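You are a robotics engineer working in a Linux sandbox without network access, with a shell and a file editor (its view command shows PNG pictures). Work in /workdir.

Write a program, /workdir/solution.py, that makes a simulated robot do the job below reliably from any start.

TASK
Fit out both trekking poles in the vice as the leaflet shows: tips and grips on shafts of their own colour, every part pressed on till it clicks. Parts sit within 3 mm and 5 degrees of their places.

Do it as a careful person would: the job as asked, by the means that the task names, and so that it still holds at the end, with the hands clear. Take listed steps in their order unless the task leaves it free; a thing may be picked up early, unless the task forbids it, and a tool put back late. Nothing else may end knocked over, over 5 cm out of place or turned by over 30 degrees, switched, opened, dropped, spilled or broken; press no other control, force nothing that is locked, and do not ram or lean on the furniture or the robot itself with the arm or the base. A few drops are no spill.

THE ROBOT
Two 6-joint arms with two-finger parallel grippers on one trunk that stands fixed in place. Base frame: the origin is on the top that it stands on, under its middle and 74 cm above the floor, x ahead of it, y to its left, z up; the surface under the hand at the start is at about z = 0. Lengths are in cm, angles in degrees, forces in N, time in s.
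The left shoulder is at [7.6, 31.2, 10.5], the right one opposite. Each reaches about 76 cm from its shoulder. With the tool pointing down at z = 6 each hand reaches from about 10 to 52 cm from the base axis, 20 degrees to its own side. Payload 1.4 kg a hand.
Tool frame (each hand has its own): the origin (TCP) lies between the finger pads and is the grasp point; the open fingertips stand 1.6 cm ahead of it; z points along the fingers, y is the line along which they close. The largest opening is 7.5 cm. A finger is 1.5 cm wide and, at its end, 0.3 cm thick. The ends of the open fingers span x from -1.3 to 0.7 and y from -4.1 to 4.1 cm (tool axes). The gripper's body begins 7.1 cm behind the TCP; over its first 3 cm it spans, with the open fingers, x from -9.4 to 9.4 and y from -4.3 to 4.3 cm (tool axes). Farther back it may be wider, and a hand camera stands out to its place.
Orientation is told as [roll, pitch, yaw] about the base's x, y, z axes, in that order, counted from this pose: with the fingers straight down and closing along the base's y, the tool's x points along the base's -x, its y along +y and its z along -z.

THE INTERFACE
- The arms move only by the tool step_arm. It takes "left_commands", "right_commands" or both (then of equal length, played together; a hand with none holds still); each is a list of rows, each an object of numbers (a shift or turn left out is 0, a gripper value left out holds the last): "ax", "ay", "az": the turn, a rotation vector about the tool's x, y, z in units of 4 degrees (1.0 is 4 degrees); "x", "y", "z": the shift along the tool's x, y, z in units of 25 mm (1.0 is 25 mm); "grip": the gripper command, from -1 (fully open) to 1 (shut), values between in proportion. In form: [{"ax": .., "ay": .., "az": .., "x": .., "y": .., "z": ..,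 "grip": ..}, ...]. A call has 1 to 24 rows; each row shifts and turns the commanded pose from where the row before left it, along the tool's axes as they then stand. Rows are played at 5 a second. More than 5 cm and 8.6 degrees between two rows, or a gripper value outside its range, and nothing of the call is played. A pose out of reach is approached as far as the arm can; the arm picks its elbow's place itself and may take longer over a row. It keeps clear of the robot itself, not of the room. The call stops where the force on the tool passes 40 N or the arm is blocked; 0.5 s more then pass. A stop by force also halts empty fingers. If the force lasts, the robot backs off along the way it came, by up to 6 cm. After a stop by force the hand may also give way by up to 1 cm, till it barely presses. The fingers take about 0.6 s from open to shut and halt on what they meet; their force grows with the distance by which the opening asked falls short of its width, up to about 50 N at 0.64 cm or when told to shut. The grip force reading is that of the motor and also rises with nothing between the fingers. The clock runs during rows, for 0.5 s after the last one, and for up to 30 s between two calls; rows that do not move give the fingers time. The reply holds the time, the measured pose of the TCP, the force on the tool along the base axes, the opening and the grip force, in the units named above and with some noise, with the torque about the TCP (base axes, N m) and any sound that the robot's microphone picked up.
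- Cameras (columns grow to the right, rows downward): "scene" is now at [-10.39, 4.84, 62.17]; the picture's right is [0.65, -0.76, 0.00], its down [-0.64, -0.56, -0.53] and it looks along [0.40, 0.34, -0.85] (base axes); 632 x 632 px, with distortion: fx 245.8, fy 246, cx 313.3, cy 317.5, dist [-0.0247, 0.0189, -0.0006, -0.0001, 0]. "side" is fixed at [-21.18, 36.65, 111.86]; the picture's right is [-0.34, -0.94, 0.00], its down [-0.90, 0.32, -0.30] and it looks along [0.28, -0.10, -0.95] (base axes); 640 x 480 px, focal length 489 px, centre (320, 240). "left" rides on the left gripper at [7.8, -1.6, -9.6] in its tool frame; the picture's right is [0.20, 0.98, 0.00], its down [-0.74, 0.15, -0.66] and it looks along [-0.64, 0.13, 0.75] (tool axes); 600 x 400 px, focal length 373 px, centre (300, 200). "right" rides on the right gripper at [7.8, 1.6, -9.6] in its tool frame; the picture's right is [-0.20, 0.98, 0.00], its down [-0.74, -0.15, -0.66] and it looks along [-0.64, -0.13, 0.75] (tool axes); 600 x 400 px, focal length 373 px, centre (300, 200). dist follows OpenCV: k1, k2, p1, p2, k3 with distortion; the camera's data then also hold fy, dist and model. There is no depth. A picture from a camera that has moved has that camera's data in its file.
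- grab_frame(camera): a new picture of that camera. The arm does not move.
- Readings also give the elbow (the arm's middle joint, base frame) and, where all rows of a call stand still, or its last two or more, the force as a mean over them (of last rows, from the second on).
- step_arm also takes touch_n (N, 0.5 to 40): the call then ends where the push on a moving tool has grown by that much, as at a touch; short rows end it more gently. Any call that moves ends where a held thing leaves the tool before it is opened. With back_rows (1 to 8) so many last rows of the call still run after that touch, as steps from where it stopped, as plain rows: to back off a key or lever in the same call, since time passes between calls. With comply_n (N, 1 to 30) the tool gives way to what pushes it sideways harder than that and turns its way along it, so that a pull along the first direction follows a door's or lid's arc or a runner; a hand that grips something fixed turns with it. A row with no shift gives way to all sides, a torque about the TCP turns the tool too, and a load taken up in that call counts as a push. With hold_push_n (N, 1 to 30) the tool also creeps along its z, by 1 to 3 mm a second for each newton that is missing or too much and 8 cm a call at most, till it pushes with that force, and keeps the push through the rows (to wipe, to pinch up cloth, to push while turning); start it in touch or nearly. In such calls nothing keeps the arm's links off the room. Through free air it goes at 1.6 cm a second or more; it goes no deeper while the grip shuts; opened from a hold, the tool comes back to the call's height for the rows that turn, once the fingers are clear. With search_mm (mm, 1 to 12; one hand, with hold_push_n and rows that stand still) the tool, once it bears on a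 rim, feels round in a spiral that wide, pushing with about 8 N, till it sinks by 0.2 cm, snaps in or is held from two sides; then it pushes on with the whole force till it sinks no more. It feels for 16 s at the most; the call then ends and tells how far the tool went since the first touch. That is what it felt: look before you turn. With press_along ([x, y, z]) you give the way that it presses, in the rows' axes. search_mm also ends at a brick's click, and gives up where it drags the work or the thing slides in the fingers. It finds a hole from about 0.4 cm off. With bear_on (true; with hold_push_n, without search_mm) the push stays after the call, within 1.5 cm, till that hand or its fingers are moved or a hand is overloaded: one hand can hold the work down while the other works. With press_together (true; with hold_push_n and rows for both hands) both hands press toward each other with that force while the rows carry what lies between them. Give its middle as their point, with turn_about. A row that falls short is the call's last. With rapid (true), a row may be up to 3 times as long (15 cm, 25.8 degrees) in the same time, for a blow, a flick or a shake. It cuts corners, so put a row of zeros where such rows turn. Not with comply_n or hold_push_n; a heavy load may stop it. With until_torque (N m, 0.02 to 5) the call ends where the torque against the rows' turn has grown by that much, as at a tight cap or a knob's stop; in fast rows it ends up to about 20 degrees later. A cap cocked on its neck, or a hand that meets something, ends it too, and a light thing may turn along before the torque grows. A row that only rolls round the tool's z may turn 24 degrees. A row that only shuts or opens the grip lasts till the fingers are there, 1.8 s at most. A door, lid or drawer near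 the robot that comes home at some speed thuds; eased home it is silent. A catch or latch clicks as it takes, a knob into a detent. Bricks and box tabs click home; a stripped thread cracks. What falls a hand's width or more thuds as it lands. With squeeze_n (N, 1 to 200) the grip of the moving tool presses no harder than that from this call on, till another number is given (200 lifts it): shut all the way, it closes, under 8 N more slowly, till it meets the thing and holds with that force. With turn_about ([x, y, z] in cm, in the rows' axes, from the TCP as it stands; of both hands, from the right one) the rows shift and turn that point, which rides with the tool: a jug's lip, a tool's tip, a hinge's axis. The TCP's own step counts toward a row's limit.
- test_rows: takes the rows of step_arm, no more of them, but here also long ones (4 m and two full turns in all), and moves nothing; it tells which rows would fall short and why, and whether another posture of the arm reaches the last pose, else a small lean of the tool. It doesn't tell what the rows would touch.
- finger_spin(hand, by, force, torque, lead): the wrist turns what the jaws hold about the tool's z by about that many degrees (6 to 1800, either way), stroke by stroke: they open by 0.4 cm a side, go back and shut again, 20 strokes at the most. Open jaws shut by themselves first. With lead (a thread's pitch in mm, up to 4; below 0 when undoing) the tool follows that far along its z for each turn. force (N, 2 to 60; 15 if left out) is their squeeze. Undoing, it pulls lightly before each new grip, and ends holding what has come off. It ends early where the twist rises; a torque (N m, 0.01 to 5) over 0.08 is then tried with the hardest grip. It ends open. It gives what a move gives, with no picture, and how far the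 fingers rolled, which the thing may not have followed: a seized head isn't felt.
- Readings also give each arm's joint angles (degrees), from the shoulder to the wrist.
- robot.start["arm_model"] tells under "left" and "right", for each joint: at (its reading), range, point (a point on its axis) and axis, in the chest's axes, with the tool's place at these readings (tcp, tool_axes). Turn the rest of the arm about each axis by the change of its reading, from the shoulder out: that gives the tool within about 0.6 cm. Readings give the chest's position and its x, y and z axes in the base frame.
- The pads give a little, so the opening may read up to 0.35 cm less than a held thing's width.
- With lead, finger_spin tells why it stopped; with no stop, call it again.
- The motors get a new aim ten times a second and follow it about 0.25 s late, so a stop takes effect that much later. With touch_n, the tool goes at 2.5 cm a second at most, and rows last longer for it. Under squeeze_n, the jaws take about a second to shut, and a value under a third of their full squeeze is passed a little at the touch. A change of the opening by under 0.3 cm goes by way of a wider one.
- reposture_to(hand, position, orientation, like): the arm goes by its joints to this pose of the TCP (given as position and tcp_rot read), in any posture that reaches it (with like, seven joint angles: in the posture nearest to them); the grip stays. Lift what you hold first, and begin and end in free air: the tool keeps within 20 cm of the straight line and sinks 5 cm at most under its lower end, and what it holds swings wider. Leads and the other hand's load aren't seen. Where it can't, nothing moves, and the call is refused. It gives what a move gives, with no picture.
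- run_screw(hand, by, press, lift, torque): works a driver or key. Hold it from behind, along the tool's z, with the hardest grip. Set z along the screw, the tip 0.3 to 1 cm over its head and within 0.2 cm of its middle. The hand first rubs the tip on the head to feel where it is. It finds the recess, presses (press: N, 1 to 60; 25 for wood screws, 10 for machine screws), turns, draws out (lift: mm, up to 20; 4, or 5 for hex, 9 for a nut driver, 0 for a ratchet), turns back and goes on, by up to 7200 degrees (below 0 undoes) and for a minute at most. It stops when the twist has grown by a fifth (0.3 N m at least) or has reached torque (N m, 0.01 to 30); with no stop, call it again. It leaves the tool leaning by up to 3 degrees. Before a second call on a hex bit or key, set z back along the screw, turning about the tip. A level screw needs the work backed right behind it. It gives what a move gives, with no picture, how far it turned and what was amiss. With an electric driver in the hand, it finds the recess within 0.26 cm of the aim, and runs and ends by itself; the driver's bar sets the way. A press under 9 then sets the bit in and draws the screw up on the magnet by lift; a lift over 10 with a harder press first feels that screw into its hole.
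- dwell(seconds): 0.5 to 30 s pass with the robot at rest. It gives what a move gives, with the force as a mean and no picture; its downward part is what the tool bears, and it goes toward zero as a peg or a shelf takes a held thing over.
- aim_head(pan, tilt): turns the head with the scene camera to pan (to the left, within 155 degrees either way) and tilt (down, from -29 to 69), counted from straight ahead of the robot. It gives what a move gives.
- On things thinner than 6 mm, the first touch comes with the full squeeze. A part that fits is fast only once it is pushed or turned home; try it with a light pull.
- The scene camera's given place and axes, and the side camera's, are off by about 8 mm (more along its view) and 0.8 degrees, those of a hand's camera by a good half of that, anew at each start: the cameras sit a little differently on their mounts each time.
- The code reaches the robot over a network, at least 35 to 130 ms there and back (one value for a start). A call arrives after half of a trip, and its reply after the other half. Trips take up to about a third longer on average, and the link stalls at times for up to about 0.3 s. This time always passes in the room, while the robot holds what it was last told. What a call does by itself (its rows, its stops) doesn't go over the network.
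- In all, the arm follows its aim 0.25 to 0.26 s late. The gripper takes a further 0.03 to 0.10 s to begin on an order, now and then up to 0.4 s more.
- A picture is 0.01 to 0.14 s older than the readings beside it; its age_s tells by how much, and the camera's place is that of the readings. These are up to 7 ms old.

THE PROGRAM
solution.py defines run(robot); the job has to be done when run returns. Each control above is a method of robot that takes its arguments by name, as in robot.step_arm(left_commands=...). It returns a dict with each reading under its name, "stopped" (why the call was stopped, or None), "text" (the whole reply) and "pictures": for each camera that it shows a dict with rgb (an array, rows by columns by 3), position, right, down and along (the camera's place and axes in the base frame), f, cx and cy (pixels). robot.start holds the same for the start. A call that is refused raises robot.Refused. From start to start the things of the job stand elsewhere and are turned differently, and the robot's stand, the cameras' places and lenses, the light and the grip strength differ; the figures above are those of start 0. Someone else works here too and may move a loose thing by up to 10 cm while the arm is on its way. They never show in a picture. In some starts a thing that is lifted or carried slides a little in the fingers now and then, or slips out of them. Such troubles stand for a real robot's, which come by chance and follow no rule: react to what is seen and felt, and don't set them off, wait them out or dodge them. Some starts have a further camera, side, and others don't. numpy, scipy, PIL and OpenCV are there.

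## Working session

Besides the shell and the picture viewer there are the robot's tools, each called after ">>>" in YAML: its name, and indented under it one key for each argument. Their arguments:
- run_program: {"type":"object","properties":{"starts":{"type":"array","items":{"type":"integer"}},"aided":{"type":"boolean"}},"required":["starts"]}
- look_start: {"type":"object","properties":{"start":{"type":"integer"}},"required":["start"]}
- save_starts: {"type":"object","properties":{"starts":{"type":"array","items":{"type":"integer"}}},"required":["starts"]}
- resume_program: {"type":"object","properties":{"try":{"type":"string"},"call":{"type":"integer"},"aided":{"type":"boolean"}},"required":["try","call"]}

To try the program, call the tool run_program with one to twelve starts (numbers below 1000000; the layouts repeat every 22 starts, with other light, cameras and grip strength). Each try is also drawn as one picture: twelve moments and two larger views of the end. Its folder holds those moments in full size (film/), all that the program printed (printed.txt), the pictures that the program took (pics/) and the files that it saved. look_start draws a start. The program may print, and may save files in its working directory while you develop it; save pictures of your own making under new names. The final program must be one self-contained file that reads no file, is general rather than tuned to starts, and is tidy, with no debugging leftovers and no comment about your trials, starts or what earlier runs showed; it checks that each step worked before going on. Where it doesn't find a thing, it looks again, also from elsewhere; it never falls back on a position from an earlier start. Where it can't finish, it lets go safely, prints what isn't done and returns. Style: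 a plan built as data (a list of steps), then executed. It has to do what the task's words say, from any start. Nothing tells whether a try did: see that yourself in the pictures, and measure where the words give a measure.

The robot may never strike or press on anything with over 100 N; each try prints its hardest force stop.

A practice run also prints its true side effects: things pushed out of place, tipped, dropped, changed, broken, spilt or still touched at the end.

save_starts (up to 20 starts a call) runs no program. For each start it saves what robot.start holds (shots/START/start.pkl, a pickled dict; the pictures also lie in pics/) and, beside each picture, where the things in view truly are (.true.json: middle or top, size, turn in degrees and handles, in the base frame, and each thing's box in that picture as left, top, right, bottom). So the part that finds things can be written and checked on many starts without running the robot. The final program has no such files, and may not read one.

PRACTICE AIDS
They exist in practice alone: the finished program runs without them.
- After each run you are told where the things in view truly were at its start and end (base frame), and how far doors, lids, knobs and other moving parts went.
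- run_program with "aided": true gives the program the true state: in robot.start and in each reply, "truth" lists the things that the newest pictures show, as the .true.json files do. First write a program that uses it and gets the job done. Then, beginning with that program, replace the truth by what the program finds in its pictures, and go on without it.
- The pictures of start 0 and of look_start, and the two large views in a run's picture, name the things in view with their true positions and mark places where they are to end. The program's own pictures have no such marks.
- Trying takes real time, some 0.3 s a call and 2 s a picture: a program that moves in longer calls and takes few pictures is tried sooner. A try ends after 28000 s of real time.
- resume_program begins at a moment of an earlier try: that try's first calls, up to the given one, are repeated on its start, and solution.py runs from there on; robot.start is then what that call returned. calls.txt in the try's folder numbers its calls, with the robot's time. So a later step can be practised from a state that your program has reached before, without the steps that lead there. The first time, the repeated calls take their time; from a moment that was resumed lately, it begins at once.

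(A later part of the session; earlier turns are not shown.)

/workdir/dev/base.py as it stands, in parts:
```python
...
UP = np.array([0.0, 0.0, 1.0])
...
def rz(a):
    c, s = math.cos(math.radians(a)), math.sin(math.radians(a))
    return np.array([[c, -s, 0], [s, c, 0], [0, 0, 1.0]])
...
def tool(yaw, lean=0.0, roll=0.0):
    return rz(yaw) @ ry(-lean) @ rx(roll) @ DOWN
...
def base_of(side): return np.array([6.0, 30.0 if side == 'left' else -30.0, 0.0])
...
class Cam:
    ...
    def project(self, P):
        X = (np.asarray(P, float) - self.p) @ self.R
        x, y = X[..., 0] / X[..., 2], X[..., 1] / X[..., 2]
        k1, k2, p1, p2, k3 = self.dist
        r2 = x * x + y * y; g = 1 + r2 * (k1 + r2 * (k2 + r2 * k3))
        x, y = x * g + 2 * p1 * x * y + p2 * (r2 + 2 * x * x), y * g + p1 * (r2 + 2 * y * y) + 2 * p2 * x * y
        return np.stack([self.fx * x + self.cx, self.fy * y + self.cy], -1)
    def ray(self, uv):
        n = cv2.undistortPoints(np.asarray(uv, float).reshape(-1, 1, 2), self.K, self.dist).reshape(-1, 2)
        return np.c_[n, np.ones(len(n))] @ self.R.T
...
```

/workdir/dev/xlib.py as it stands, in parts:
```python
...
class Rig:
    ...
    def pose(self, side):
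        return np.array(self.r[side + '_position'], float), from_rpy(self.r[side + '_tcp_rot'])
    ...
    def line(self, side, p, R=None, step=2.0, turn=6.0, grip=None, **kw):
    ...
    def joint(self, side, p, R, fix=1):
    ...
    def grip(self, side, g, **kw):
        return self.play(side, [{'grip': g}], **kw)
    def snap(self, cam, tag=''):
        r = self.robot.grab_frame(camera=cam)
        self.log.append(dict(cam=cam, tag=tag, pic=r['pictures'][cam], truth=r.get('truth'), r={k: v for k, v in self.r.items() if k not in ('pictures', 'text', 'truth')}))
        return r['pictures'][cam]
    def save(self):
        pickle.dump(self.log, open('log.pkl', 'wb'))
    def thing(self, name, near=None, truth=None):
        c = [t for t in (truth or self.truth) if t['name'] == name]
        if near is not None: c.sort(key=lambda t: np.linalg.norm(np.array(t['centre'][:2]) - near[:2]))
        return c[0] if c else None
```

View /workdir/dev/m0.png

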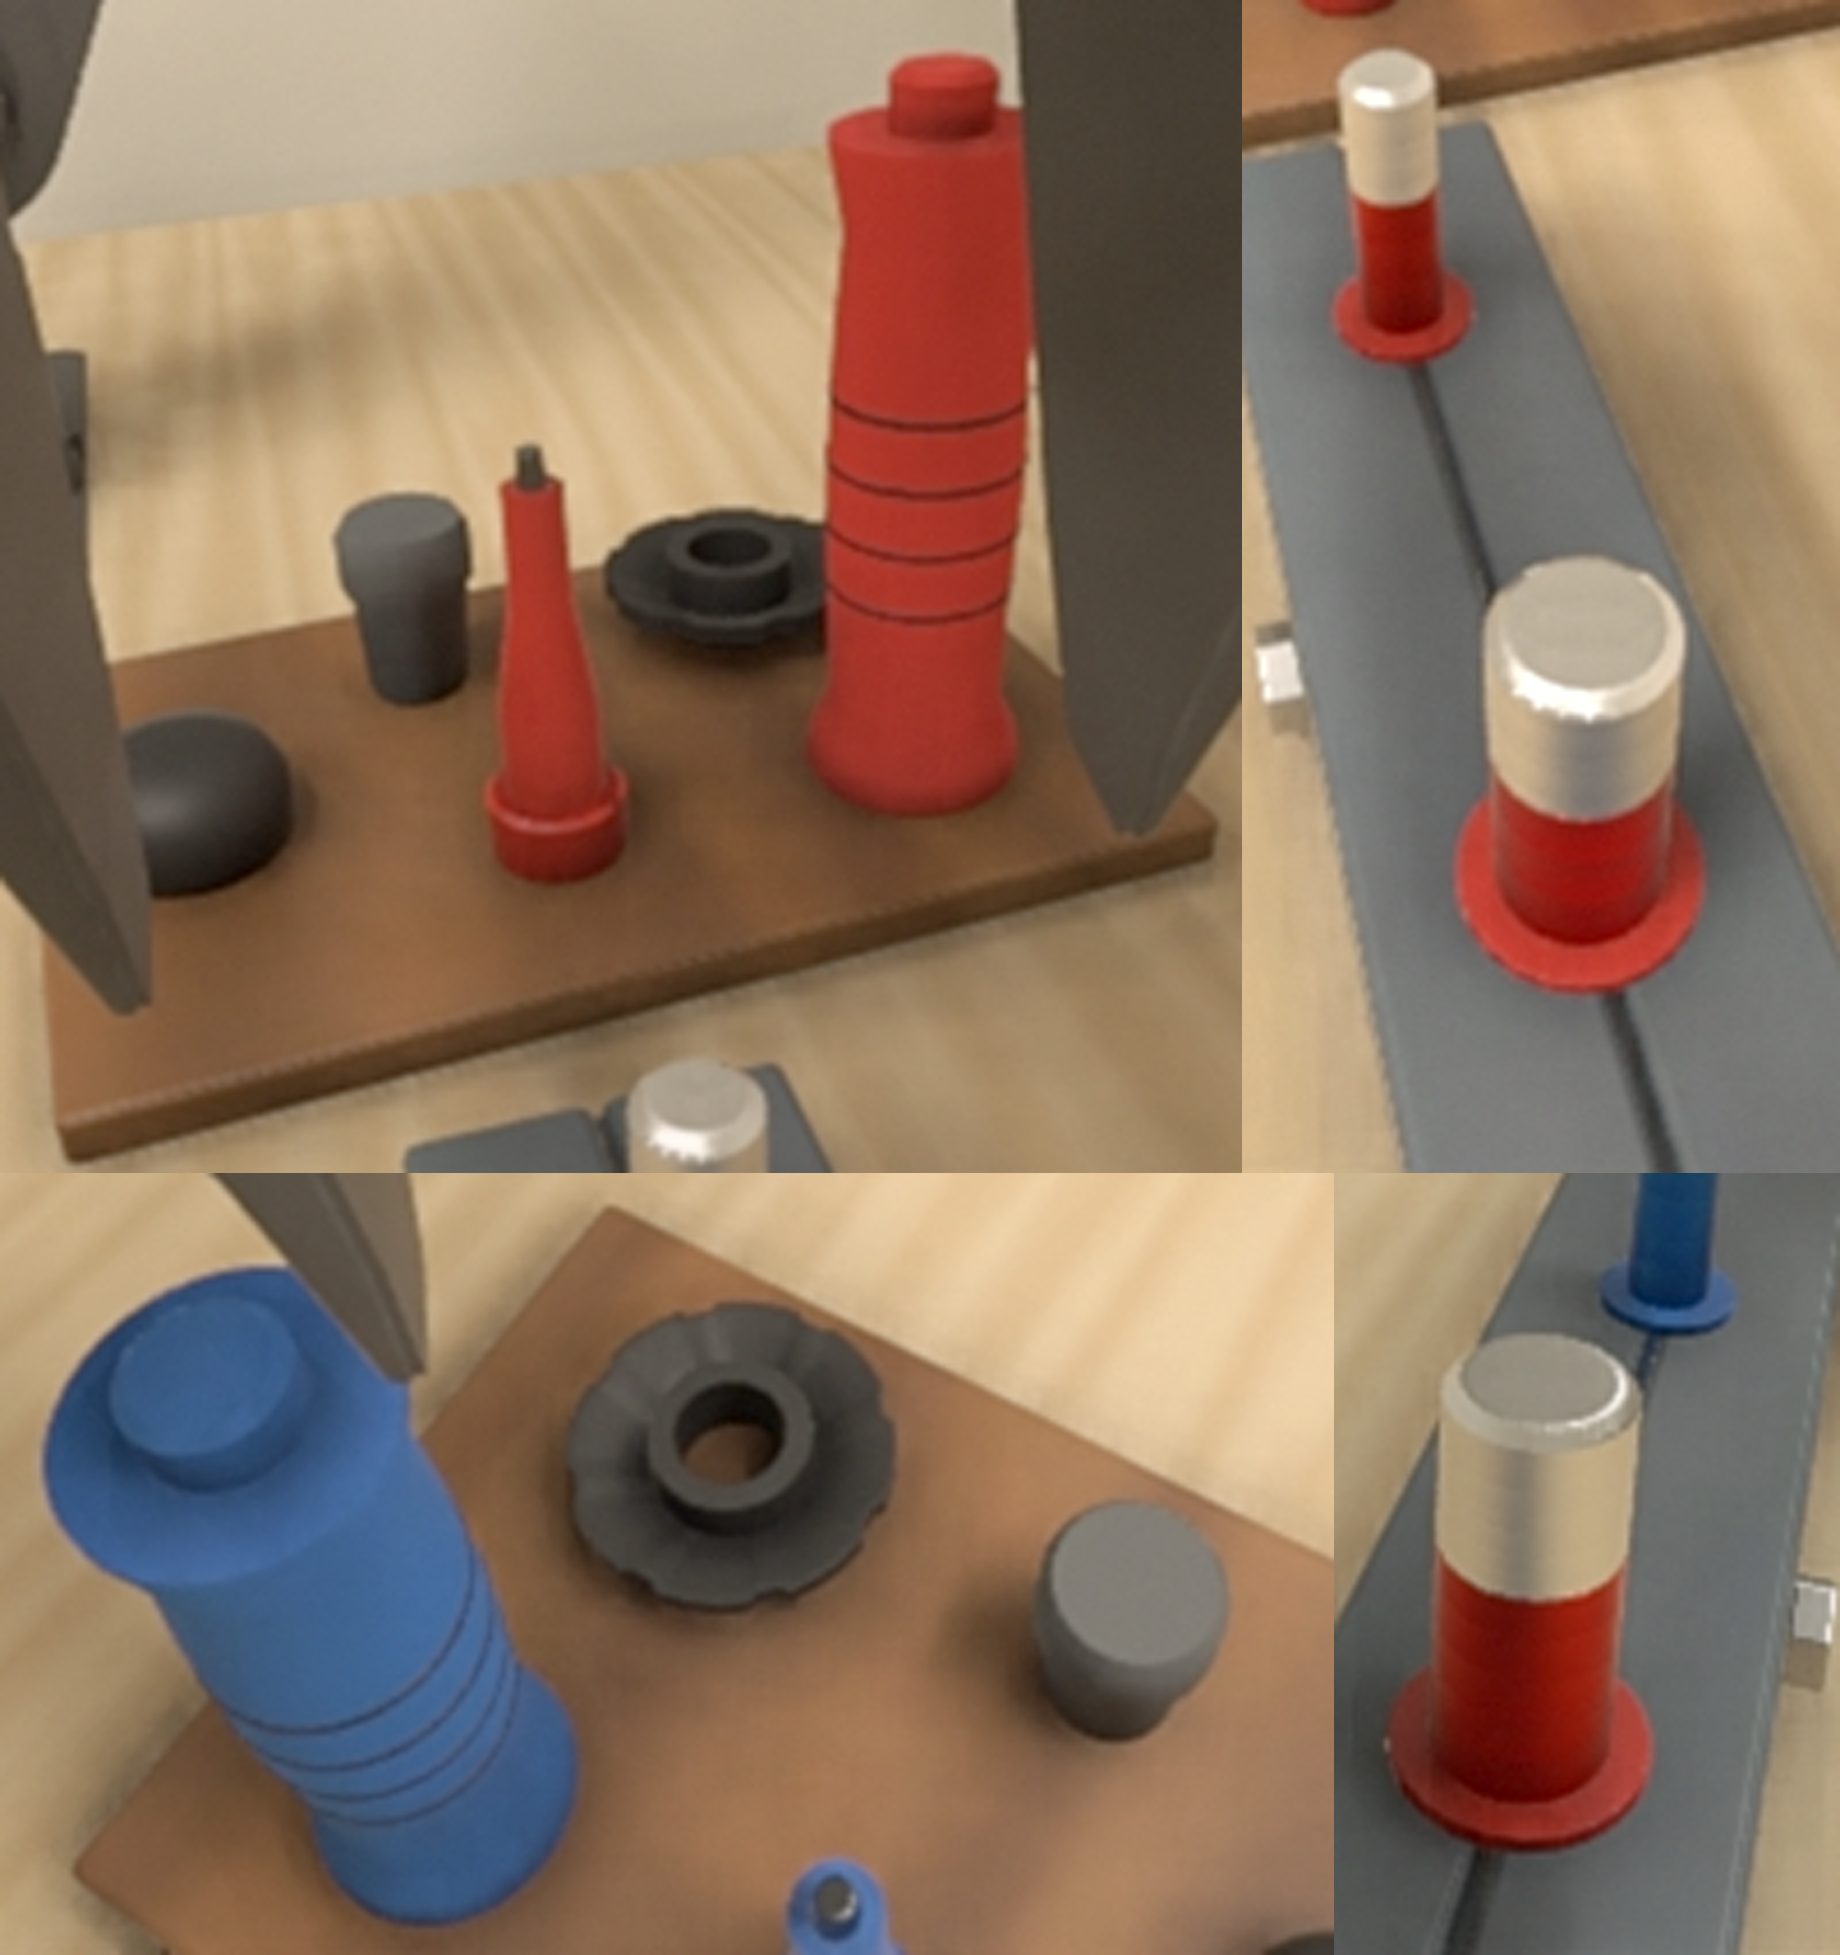

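```bash
cd /workdir; python3 - <<'E'
import json,glob,numpy as np,collections
acc=collections.defaultdict(list)
for s in range(22):
    th={}
    for f in glob.glob(f'shots/{s}/pics/*.true.json'):
        for t in json.load(open(f))['things']: th[(t['name'],tuple(t['centre']))]=t
    for b in [t for t in th.values() if 'board' in t['name']]:
        a=np.radians(b['yaw']); R=np.array([[np.cos(a),-np.sin(a)],[np.sin(a),np.cos(a)]])
        for t in th.values():
            d=R.T@(np.array(t['centre'][:2])-b['centre'][:2])
            if t is not b and np.linalg.norm(d)<10: acc[b['name'],t['name']].append(np.r_[d,t['centre'][2],t['size'],t['yaw']-b['yaw']])
np.set_printoptions(precision=2,suppress=True)
for k,v in sorted(acc.items()): print(k,len(v),np.mean(v,0),np.std(v,0))
E
cat > dev/vis.py <<'E'

from scipy.spatial import ConvexHull

PAINT = {
    'table': (205, 170, 115), 'board': (135, 85, 48), 'vice': (92, 100, 106), 'slot': (30, 32, 35),
    'red': (180, 35, 28), 'blue': (38, 85, 160), 'steel': (190, 180, 160), 'black': (36, 34, 33),
    'grey': (80, 78, 76), 'finger': (62, 57, 52), 'line': (35, 25, 30)}
COLOURS = list(PAINT)
RGB = np.array([PAINT[c] for c in COLOURS], float)


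class Turned:
    """A solid of revolution about z, from knots (radius, height, colour of the band that follows)."""

    def __init__(self, knots):
        self.k = np.array([k[:2] for k in knots], float)
        self.colour = np.array([COLOURS.index(k[2]) for k in knots[:-1]])
        self.update()

    def update(self):
        d = np.diff(self.k, axis=0)
        self.length = np.hypot(d[:, 0], d[:, 1])
        self.normal = np.c_[d[:, 1], -d[:, 0]] / self.length[:, None]
        self.top = self.k[:, 1].max()
        self.middle = np.array([0, 0, (self.top + self.k[:, 1].min()) / 2])
        self.bound = np.hypot(self.k[:, 0], self.k[:, 1] - self.middle[2]).max()

    def hit(self, o, d):
        """Distance, colour and normal where rays from o along d first meet the solid."""
        k0, k1 = self.k[:-1], self.k[1:]
        dz = k1[:, 1] - k0[:, 1]
        flat = np.abs(dz) < 1e-4
        slope = (k1[:, 0] - k0[:, 0]) / np.where(flat, 1, dz)
        r0 = k0[:, 0] + slope * (o[2] - k0[:, 1])
        rd = slope * d[:, 2:3]
        a = (d[:, 0] ** 2 + d[:, 1] ** 2)[:, None] - rd ** 2
        b = (d[:, :2] @ o[:2])[:, None] - r0 * rd
        c = o[0] ** 2 + o[1] ** 2 - r0 ** 2
        with np.errstate(invalid='ignore', divide='ignore'):
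            t = (-b - np.sign(dz) * np.sqrt(b * b - a * c)) / a
            t = np.where(flat, (k0[:, 1] - o[2]) / d[:, 2:3], t)
            r = np.hypot(o[0] + t * d[:, :1], o[1] + t * d[:, 1:2])
            u = np.where(flat, (r - k0[:, 0]) / (k1[:, 0] - k0[:, 0]), (o[2] + t * d[:, 2:3] - k0[:, 1]) / dz)
            t = np.where((u >= 0) & (u <= 1) & (t > 0), t, np.inf)
        band = t.argmin(1)
        t = t.min(1)
        xy = o[:2] + np.where(np.isfinite(t), t, 0)[:, None] * d[:, :2]
        xy /= np.linalg.norm(xy, axis=1, keepdims=True) + 1e-9
        return t, self.colour[band], np.c_[xy * self.normal[band, :1], self.normal[band, 1]]

    def edges(self, o, gap):
        """Points and tangents of the outline, creases and colour borders as seen from o."""
        rho, az = math.hypot(o[0], o[1]) + 1e-9, math.atan2(o[1], o[0])
        with np.errstate(invalid='ignore', divide='ignore'):
            cos = (self.normal * (self.k[:-1] - [0, o[2]])).sum(1) / (self.normal[:, 0] * rho)
        place, angle, along = [], [], []
        for i in np.flatnonzero(np.abs(cos) < 1):
            n = max(1, round(self.length[i] / gap))
            for sign in (-1, 1):
                place.append(i + (np.arange(n) + 0.5) / n)
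                angle.append(np.full(n, az + sign * math.acos(cos[i])))
                along.append(np.ones(n, bool))
        for i in range(1, len(self.k) - 1):
            n = max(8, round(2 * math.pi * self.k[i, 0] / gap))
            th = az + 2 * math.pi * (np.arange(n) + 0.5) / n
            view = np.c_[rho * np.cos(th - az) - self.k[i, 0], np.full(n, o[2] - self.k[i, 1])]
            n0, n1 = self.normal[i - 1], self.normal[i]
            f0, f1 = view @ n0 > 0, view @ n1 > 0
            keep = (f0 != f1) & (n0[0] * n1[1] - n0[1] * n1[0] > 0)
            if self.colour[i] != self.colour[i - 1] or n0 @ n1 < 0.3:
                keep |= f0 & f1
            place.append(np.full(keep.sum(), float(i)))
            angle.append(th[keep])
            along.append(np.zeros(keep.sum(), bool))
        place, angle, along = map(np.concatenate, (place, angle, along))
        i = place.astype(int)
        step = self.k[i + 1] - self.k[i]
        r, z = (self.k[i] + (place - i)[:, None] * step).T
        c, s = np.cos(angle), np.sin(angle)
        tangent = np.where(along[:, None], np.c_[step[:, 0] * c, step[:, 0] * s, step[:, 1]], np.c_[-s, c, 0 * c])
        self.last = (i, i + 1, place - i, angle)
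        return np.c_[r * c, r * s, z], tangent / np.linalg.norm(tangent, axis=1, keepdims=True)


class Block:
    """A convex solid, from its corners."""

    def __init__(self, corners, colour):
        self.k = np.array(corners, float)
        self.colour = COLOURS.index(colour)
        self.update()

    def update(self):
        hull = ConvexHull(self.k)
        self.planes = hull.equations
        self.middle = (self.k.min(0) + self.k.max(0)) / 2
        self.bound = np.linalg.norm(self.k - self.middle, axis=1).max()
        self.ridges = np.array([(*np.delete(hull.simplices[f], j), f, g)
                                for f, near in enumerate(hull.neighbors) for j, g in enumerate(near)
                                if f < g and self.planes[f, :3] @ self.planes[g, :3] < 0.99999])

    def hit(self, o, d):
        rate = d @ self.planes[:, :3].T
        t = -(self.planes[:, :3] @ o + self.planes[:, 3]) / np.where(rate == 0, 1e-12, rate)
        enter = np.where(rate < 0, t, -np.inf)
        near, far = enter.max(1), np.where(rate >= 0, t, np.inf).min(1)
        return (np.where((near < far) & (near > 0), near, np.inf), np.full(len(d), self.colour),
                self.planes[enter.argmax(1), :3])

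    def edges(self, o, gap):
        front = self.planes[:, :3] @ o + self.planes[:, 3] > 0
        ends, share = [], []
        for i, j, f, g in self.ridges:
            if front[f] != front[g] or (front[f] and self.planes[f, :3] @ self.planes[g, :3] < 0.3):
                n = max(1, round(np.linalg.norm(self.k[i] - self.k[j]) / gap / 2))
                ends += [(i, j)] * n
                share += list((np.arange(n) + 0.5) / n)
        (i, j), share = np.array(ends).T, np.array(share)
        step = self.k[j] - self.k[i]
        self.last = (i, j, share, None)
        return self.k[i] + share[:, None] * step, step / np.linalg.norm(step, axis=1, keepdims=True)


def box(x0, x1, y0, y1, z0, z1, colour):
    return Block([(x, y, z) for x in (x0, x1) for y in (y0, y1) for z in (z0, z1)], colour)


def cast(bodies, o, d):
    """What rays from o meet among bodies [(shape, position, axes)]: distance, index, shaded colour, paint."""
    with np.errstate(divide='ignore'):
        depth = np.where(d[:, 2] < -1e-3, -o[2] / d[:, 2], 1e4)
    who, colour, normal = np.full(len(d), -1), np.zeros(len(d), int), np.tile(UP, (len(d), 1))
    for index, (shape, p, R) in enumerate(bodies):
        v = p + R @ shape.middle - o
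        near = np.flatnonzero(v @ v - (d @ v) ** 2 < shape.bound ** 2)
        if len(near):
            t, c, n = shape.hit((o - p) @ R, d[near] @ R)
            first = t < depth[near]
            near = near[first]
            depth[near], who[near], colour[near], normal[near] = t[first], index, c[first], n[first] @ R.T
    return depth, who, RGB[colour] * (0.75 + 0.25 * normal[:, 2:]), colour


def unit(v):
    return v / np.linalg.norm(v, axis=-1, keepdims=True)


def render(cam, bodies, size, step):
    u, v = np.meshgrid(np.arange(step / 2, size[1], step), np.arange(step / 2, size[0], step))
    depth, who, rgb, colour = cast(bodies, cam.p, unit(cam.ray(np.c_[u.ravel(), v.ravel()])))
    return who.reshape(u.shape), rgb.reshape(*u.shape, 3)


def outline(cam, bodies, size, wanted, spacing=5.0):
    """The visible edges of the wanted bodies."""
    parts = []
    for index in wanted:
        shape, p, R = bodies[index]
        v = p + R @ shape.middle - cam.p
        if v @ cam.R[:, 2] < -shape.bound: continue
        P, T = shape.edges((cam.p - p) @ R, spacing * max(np.linalg.norm(v), 8) / cam.fx)
        parts.append((np.full(len(P), index), P, P @ R.T + p, T @ R.T) + tuple(np.zeros(len(P)) if a is None else a for a in shape.last))
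    who, local, P, T, ki, kj, kt, ka = map(np.concatenate, zip(*parts))
    with np.errstate(all='ignore'):
        uv = cam.project(P)
        keep = ((P - cam.p) @ cam.R[:, 2] > 2) & (uv > 3).all(1) & (uv[:, 0] < size[1] - 3) & (uv[:, 1] < size[0] - 3)
    e = dict(who=who, local=local, P=P, T=T, uv=uv, ki=ki, kj=kj, kt=kt, ka=ka)
    e = pick(e, keep)
    if not len(e['uv']): return None
    t = unit(cam.project(e['P'] + 0.01 * e['T']) - e['uv'])
    e['n'] = np.c_[t[:, 1], -t[:, 0]]
    sides = [cast(bodies, cam.p, unit(cam.ray(e['uv'] + s * e['n']))) for s in (-1.3, 1.3)]
    dist = np.linalg.norm(e['P'] - cam.p, axis=1)
    own = [s[1] == e['who'] for s in sides]
    hidden = [(s[0] < dist - np.where(o, 1.2, 0.3)) & (s[1] >= 0) for s, o in zip(sides, own)]
    direct = cast(bodies, cam.p, unit(e['P'] - cam.p))[0] > dist - 0.25
    e['a'], e['b'] = sides[0][2], sides[1][2]
    e['ca'], e['cb'] = sides[0][3], sides[1][3]
    return pick(e, (own[0] | own[1]) & ~hidden[0] & ~hidden[1] & direct)


def pick(table, rows):
    return {k: v[rows] for k, v in table.items()}
E
cat > dev/shapes0.py <<'E'

def turned(colour, *knots):
    return Turned([(k[0], k[1], k[2] if len(k) > 2 else colour) for k in knots])
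def make_shapes():
    S = {}
    for c in ('red', 'blue'):
        S['tip', c] = turned(c, (0, 0), (1.1, 0), (1.1, 1.2), (0.85, 1.2), (0.85, 2.7), (0.55, 4.7), (0.45, 6.5), (0.2, 6.5, 'grey'), (0.2, 7.2, 'grey'), (0, 7.2))
        S['grip', c] = turned(c, (0, 0), (1.6, 0), (1.75, 0.3), (1.75, 0.9), (1.48, 2.0), (1.5, 3.5), (1.6, 6), (1.55, 7.5), (1.42, 9.4), (1.6, 10.9), (0.8, 10.9), (0.8, 11.75), (0.68, 11.9), (0, 11.9))
        S['thin', c] = turned(c, (0, 0), (0.95, 0), (0.95, 0.15), (0.55, 0.15), (0.55, 2.2, 'steel'), (0.55, 3.7, 'steel'), (0.43, 3.85, 'steel'), (0, 3.85))
        S['thick', c] = turned(c, (0, 0), (1.2, 0), (1.2, 0.15), (0.8, 0.15), (0.8, 2.2, 'steel'), (0.8, 3.7, 'steel'), (0.68, 3.85, 'steel'), (0, 3.85))
    S['foot'] = turned('grey', (0, 0), (0.95, 0), (1.1, 2.2), (1.3, 2.4), (1.3, 3.3), (1.1, 3.6), (0, 3.6))
    S['cap'] = turned('black', (0, 0), (1.7, 0), (1.8, 0.3), (1.8, 1.1), (1.55, 1.55), (1.0, 1.85), (0, 2.0))
    S['basket'] = turned('black', (0.7, 0), (1.15, 0), (1.15, 0.4), (2.45, 0.4), (2.45, 0.7), (1.15, 0.9), (1.15, 1.6), (0.7, 1.6), (0.7, 0))
    S['board'] = box(-9.5, 9.5, -6.5, 6.5, 0, 1, 'board')
    S['vice'] = box(-2.5, 2.5, -17, 17, 0, 3, 'vice')
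    return S
SEATS = {'grip': (5.5, -3), 'tip': (-1, -3), 'basket': (4.5, 3), 'foot': (-2, 3), 'cap': (-6.8, -0.5)}
E
cat > dev/look0.py <<'E'
import pickle
exec(open('dev/base.py').read()); exec(open('dev/vis.py').read()); exec(open('dev/shapes0.py').read())
S=make_shapes()
log=pickle.load(open('runs/005_start1/log.pkl','rb'))
def world(boards,vice):
    B=[]
    for c,(x,y,a) in boards.items():
        p=np.array([x,y,0.]); R=rz(a); B.append((S['board'],p,R))
        for n,(u,v) in SEATS.items():
            B.append((S.get((n,c)) or S[n],p+R@[u,v if c=='red' else -v,1],R))
    p=np.array([vice[0],vice[1],0.]); R=rz(vice[2]); B.append((S['vice'],p,R))
    for k,v in zip([('thin','red'),('thick','red'),('thin','blue'),('thick','blue')],(13.5,4.5,-4.5,-13.5)): B.append((S[k],p+R@[0,v,3],R))
    return B
B=world({'red':(18.1,12,4),'blue':(24.5,-47,0)},(15.7,-17,1))
ims=[]
import time
for i in (0,3,5,12,14,15,17,23,26):
    pic=log[i]['pic']; cam=Cam(pic); im=pic['rgb'].copy(); t=time.time()
    e=outline(cam,B,im.shape,range(len(B)),3); print(time.time()-t,len(e['uv']))
    for u,v in e['uv']: cv2.circle(im,(int(u),int(v)),1,(0,255,0),-1)
    ims.append(im[::-1,::-1])
cv2.imwrite('dev/m0.png',np.vstack([np.hstack(ims[i:i+3]) for i in range(0,9,3)])[...,::-1])
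E
python3 dev/look0.py
```

```text
('left peg board', 'grip cap') 22 [ 0.51 -6.79  2.    3.6   3.6   2.    0.  ] [0.05 0.04 0.   0.   0.   0.   0.  ]
('left peg board', 'mud basket') 22 [-3.01  4.52  1.8   5.1   4.8   1.6   0.  ] [0.04 0.04 0.   0.   0.   0.   0.  ]
('left peg board', 'red pole grip') 22 [ 3.   5.5  7.   3.7  3.5 11.9  0. ] [0.05 0.05 0.   0.   0.   0.   0.  ]
('left peg board', 'red pole tip') 22 [ 2.99 -0.99  4.6   2.3   2.2   7.2   0.  ] [0.04 0.05 0.   0.   0.   0.   0.  ]
('left peg board', 'rubber foot') 22 [-3.   -1.99  2.8   2.6   2.6   3.6   0.  ] [0.04 0.05 0.   0.   0.   0.   0.  ]
('right peg board', 'blue pole grip') 22 [-3.01  5.49  7.    3.7   3.5  11.9   0.  ] [0.04 0.04 0.   0.   0.   0.   0.  ]
('right peg board', 'blue pole tip') 22 [-2.99 -1.    4.6   2.3   2.2   7.2   0.  ] [0.04 0.03 0.   0.   0.   0.   0.  ]
('right peg board', 'grip cap') 22 [-0.5  -6.81  2.    3.6   3.6   2.    0.  ] [0.06 0.03 0.   0.   0.   0.   0.  ]
('right peg board', 'mud basket') 22 [3.01 4.49 1.8  5.1  4.8  1.6  0.  ] [0.05 0.04 0.   0.   0.   0.   0.  ]
('right peg board', 'rubber foot') 22 [ 3.01 -2.    2.8   2.6   2.6   3.6   0.  ] [0.04 0.05 0.   0.   0.   0.   0.  ]
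0.04533863067626953 705
0.03488802909851074 628
0.020211219787597656 497
0.024773120880126953 929
0.022967815399169922 924
0.027444839477539062 814
0.026915550231933594 1027
0.03162741661071777 1132
0.024610519409179688 777
```

View /workdir/dev/m0.png

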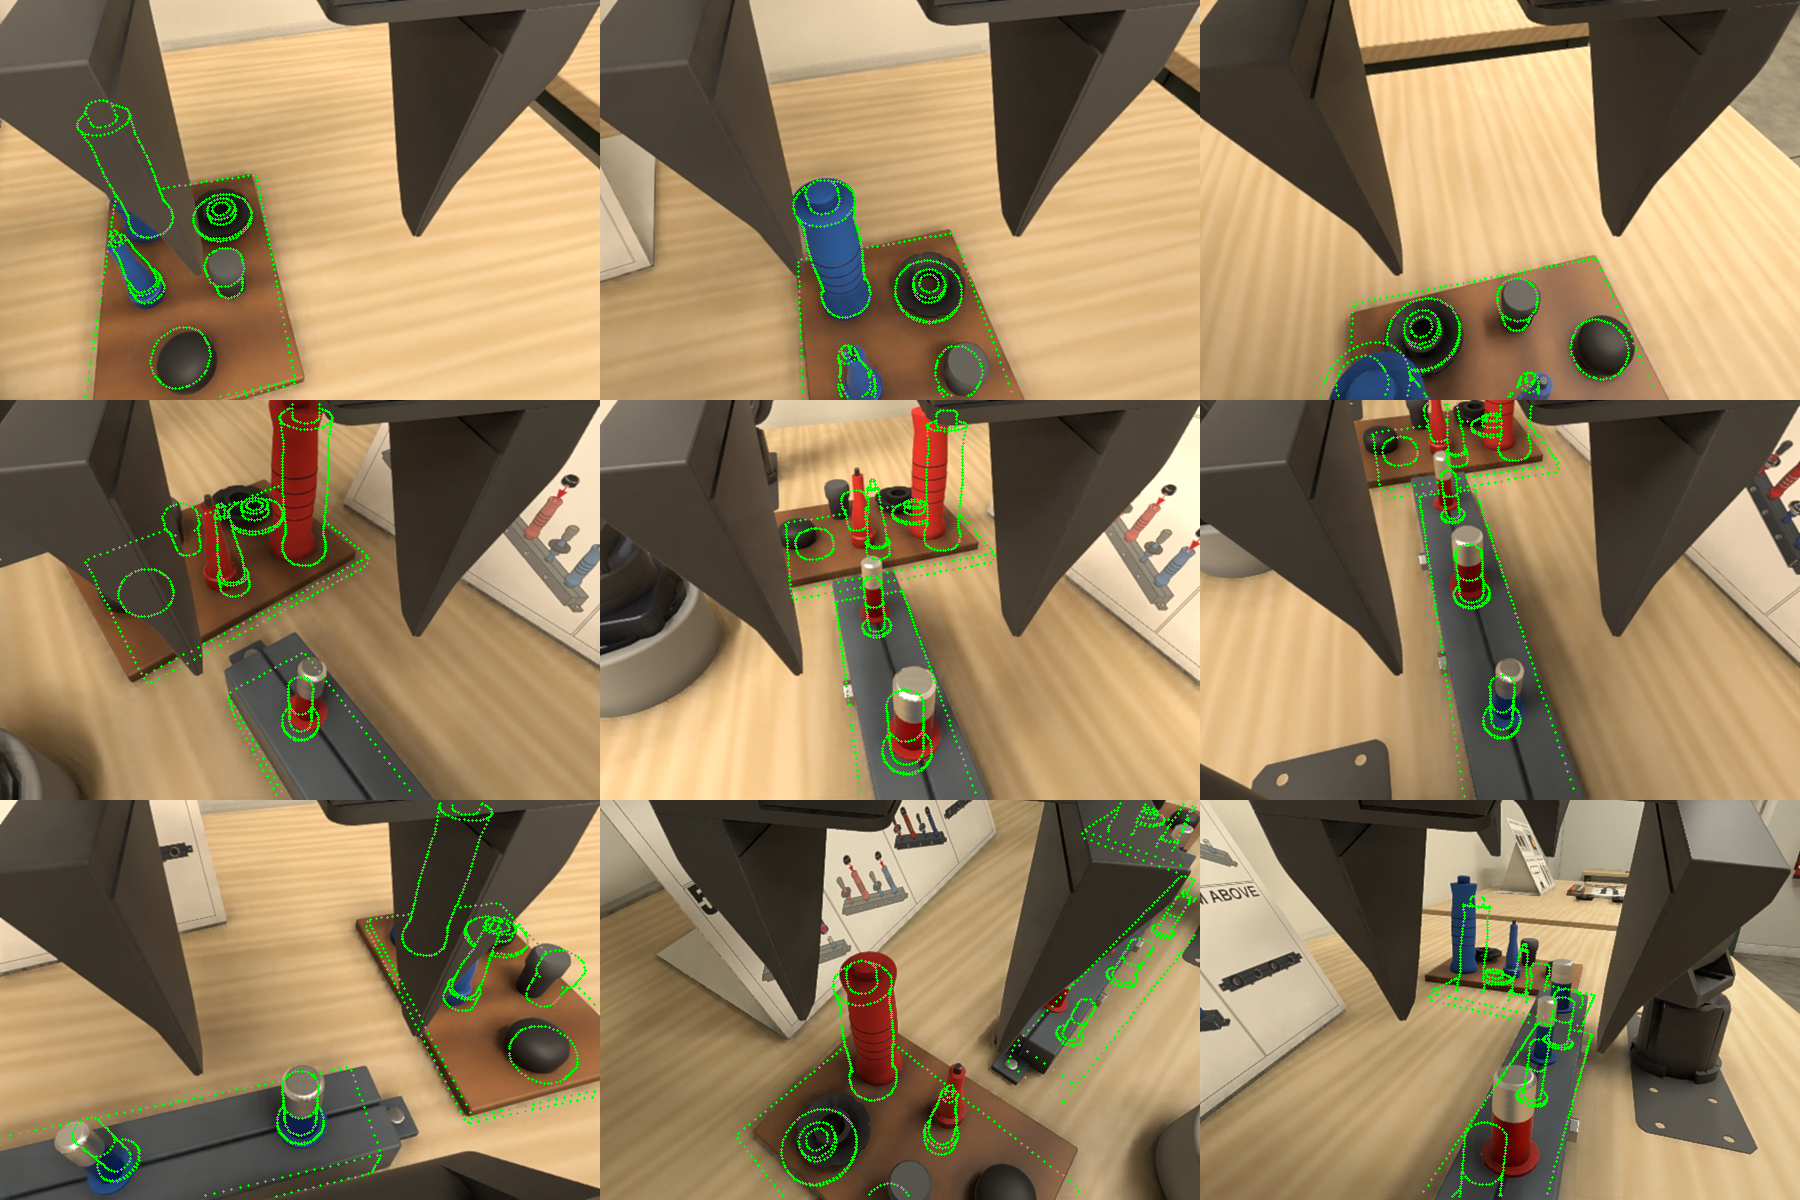

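```bash
cd /workdir; cat > dev/x2.py <<'E'

def run(robot):
    g = Rig(robot)
    rng = np.random.default_rng(int(abs(robot.start['head pan, tilt'][0]) * 10))
    try:
        near = 'left' if robot.start['head pan, tilt'][0] > 0 else 'right'
        far = 'right' if near == 'left' else 'left'
        for s in (far,):
            for gv in (-1, -0.5, 0, 0.5, 0.8, 1, -1):
                if gv > -1 or len(g.log): g.grip(s, gv)
                g.snap(s, 'finger')
        s = near
        p, R = g.pose(s)
        b = base_of(s)
        u = (p - b)[:2]; u = u / np.linalg.norm(u)
        g.line(s, np.r_[b[:2] + u * 17, 15.5])
        sg = 1 if s == 'left' else -1
        boards = [np.array(g.thing(n + ' peg board')['centre']) for n in (near, far)]
        def polar(r, a, z): return np.r_[b[:2] + r * np.array([math.cos(math.radians(a)), math.sin(math.radians(a))]), z]
        def az(p): return math.degrees(math.atan2(p[1] - b[1], p[0] - b[0]))
        for k, c in enumerate(boards):
            r0 = np.linalg.norm((c - b)[:2])
            g.joint(s, polar(17, az(c), 15.5), tool(az(c)))
            for i in range(9):
                lean = rng.uniform(-5, 30)
                a = az(c) + rng.uniform(-12, 12)
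                r = max(17.5, r0 - 6 - lean * 0.3 + rng.uniform(-2, 2)) if i % 3 else max(17.5, r0 - 10 - lean * 0.3)
                p = polar(r, a, 16.0 + rng.uniform(0, 1.0))
                yaw = a + rng.uniform(-25, 25)
                if lean > 10 and r < 22: lean = rng.uniform(0, 8)
                if g.joint(s, p, tool(yaw, lean, rng.uniform(-4, 4)), fix=0): g.snap(s, 'board')
            g.joint(s, polar(17, az(c), 15.5), tool(az(c)))
            if k == 0:
                for gv in (-0.5, 0, 0.5, 1, -1):
                    g.grip(s, gv); g.snap(s, 'finger')
                for i in range(16):
                    a = sg * (15 - i * 5.2)
                    r = max(11, 10.5 / math.cos(math.radians(a))) + rng.uniform(-1, 1)
                    r = min(r, 24)
                    lean = rng.uniform(-3, 5) if r < 16 else rng.uniform(0, 15)
                    if g.joint(s, polar(r, a, rng.uniform(11.5, 14)), tool(a + rng.uniform(-12, 12), lean, rng.uniform(-4, 4)), fix=0): g.snap(s, 'vice')
        g.snap('scene')
    finally:
        g.save()
E
cat dev/base.py dev/xlib.py dev/x2.py > solution.py
```

```text
(no output)
```

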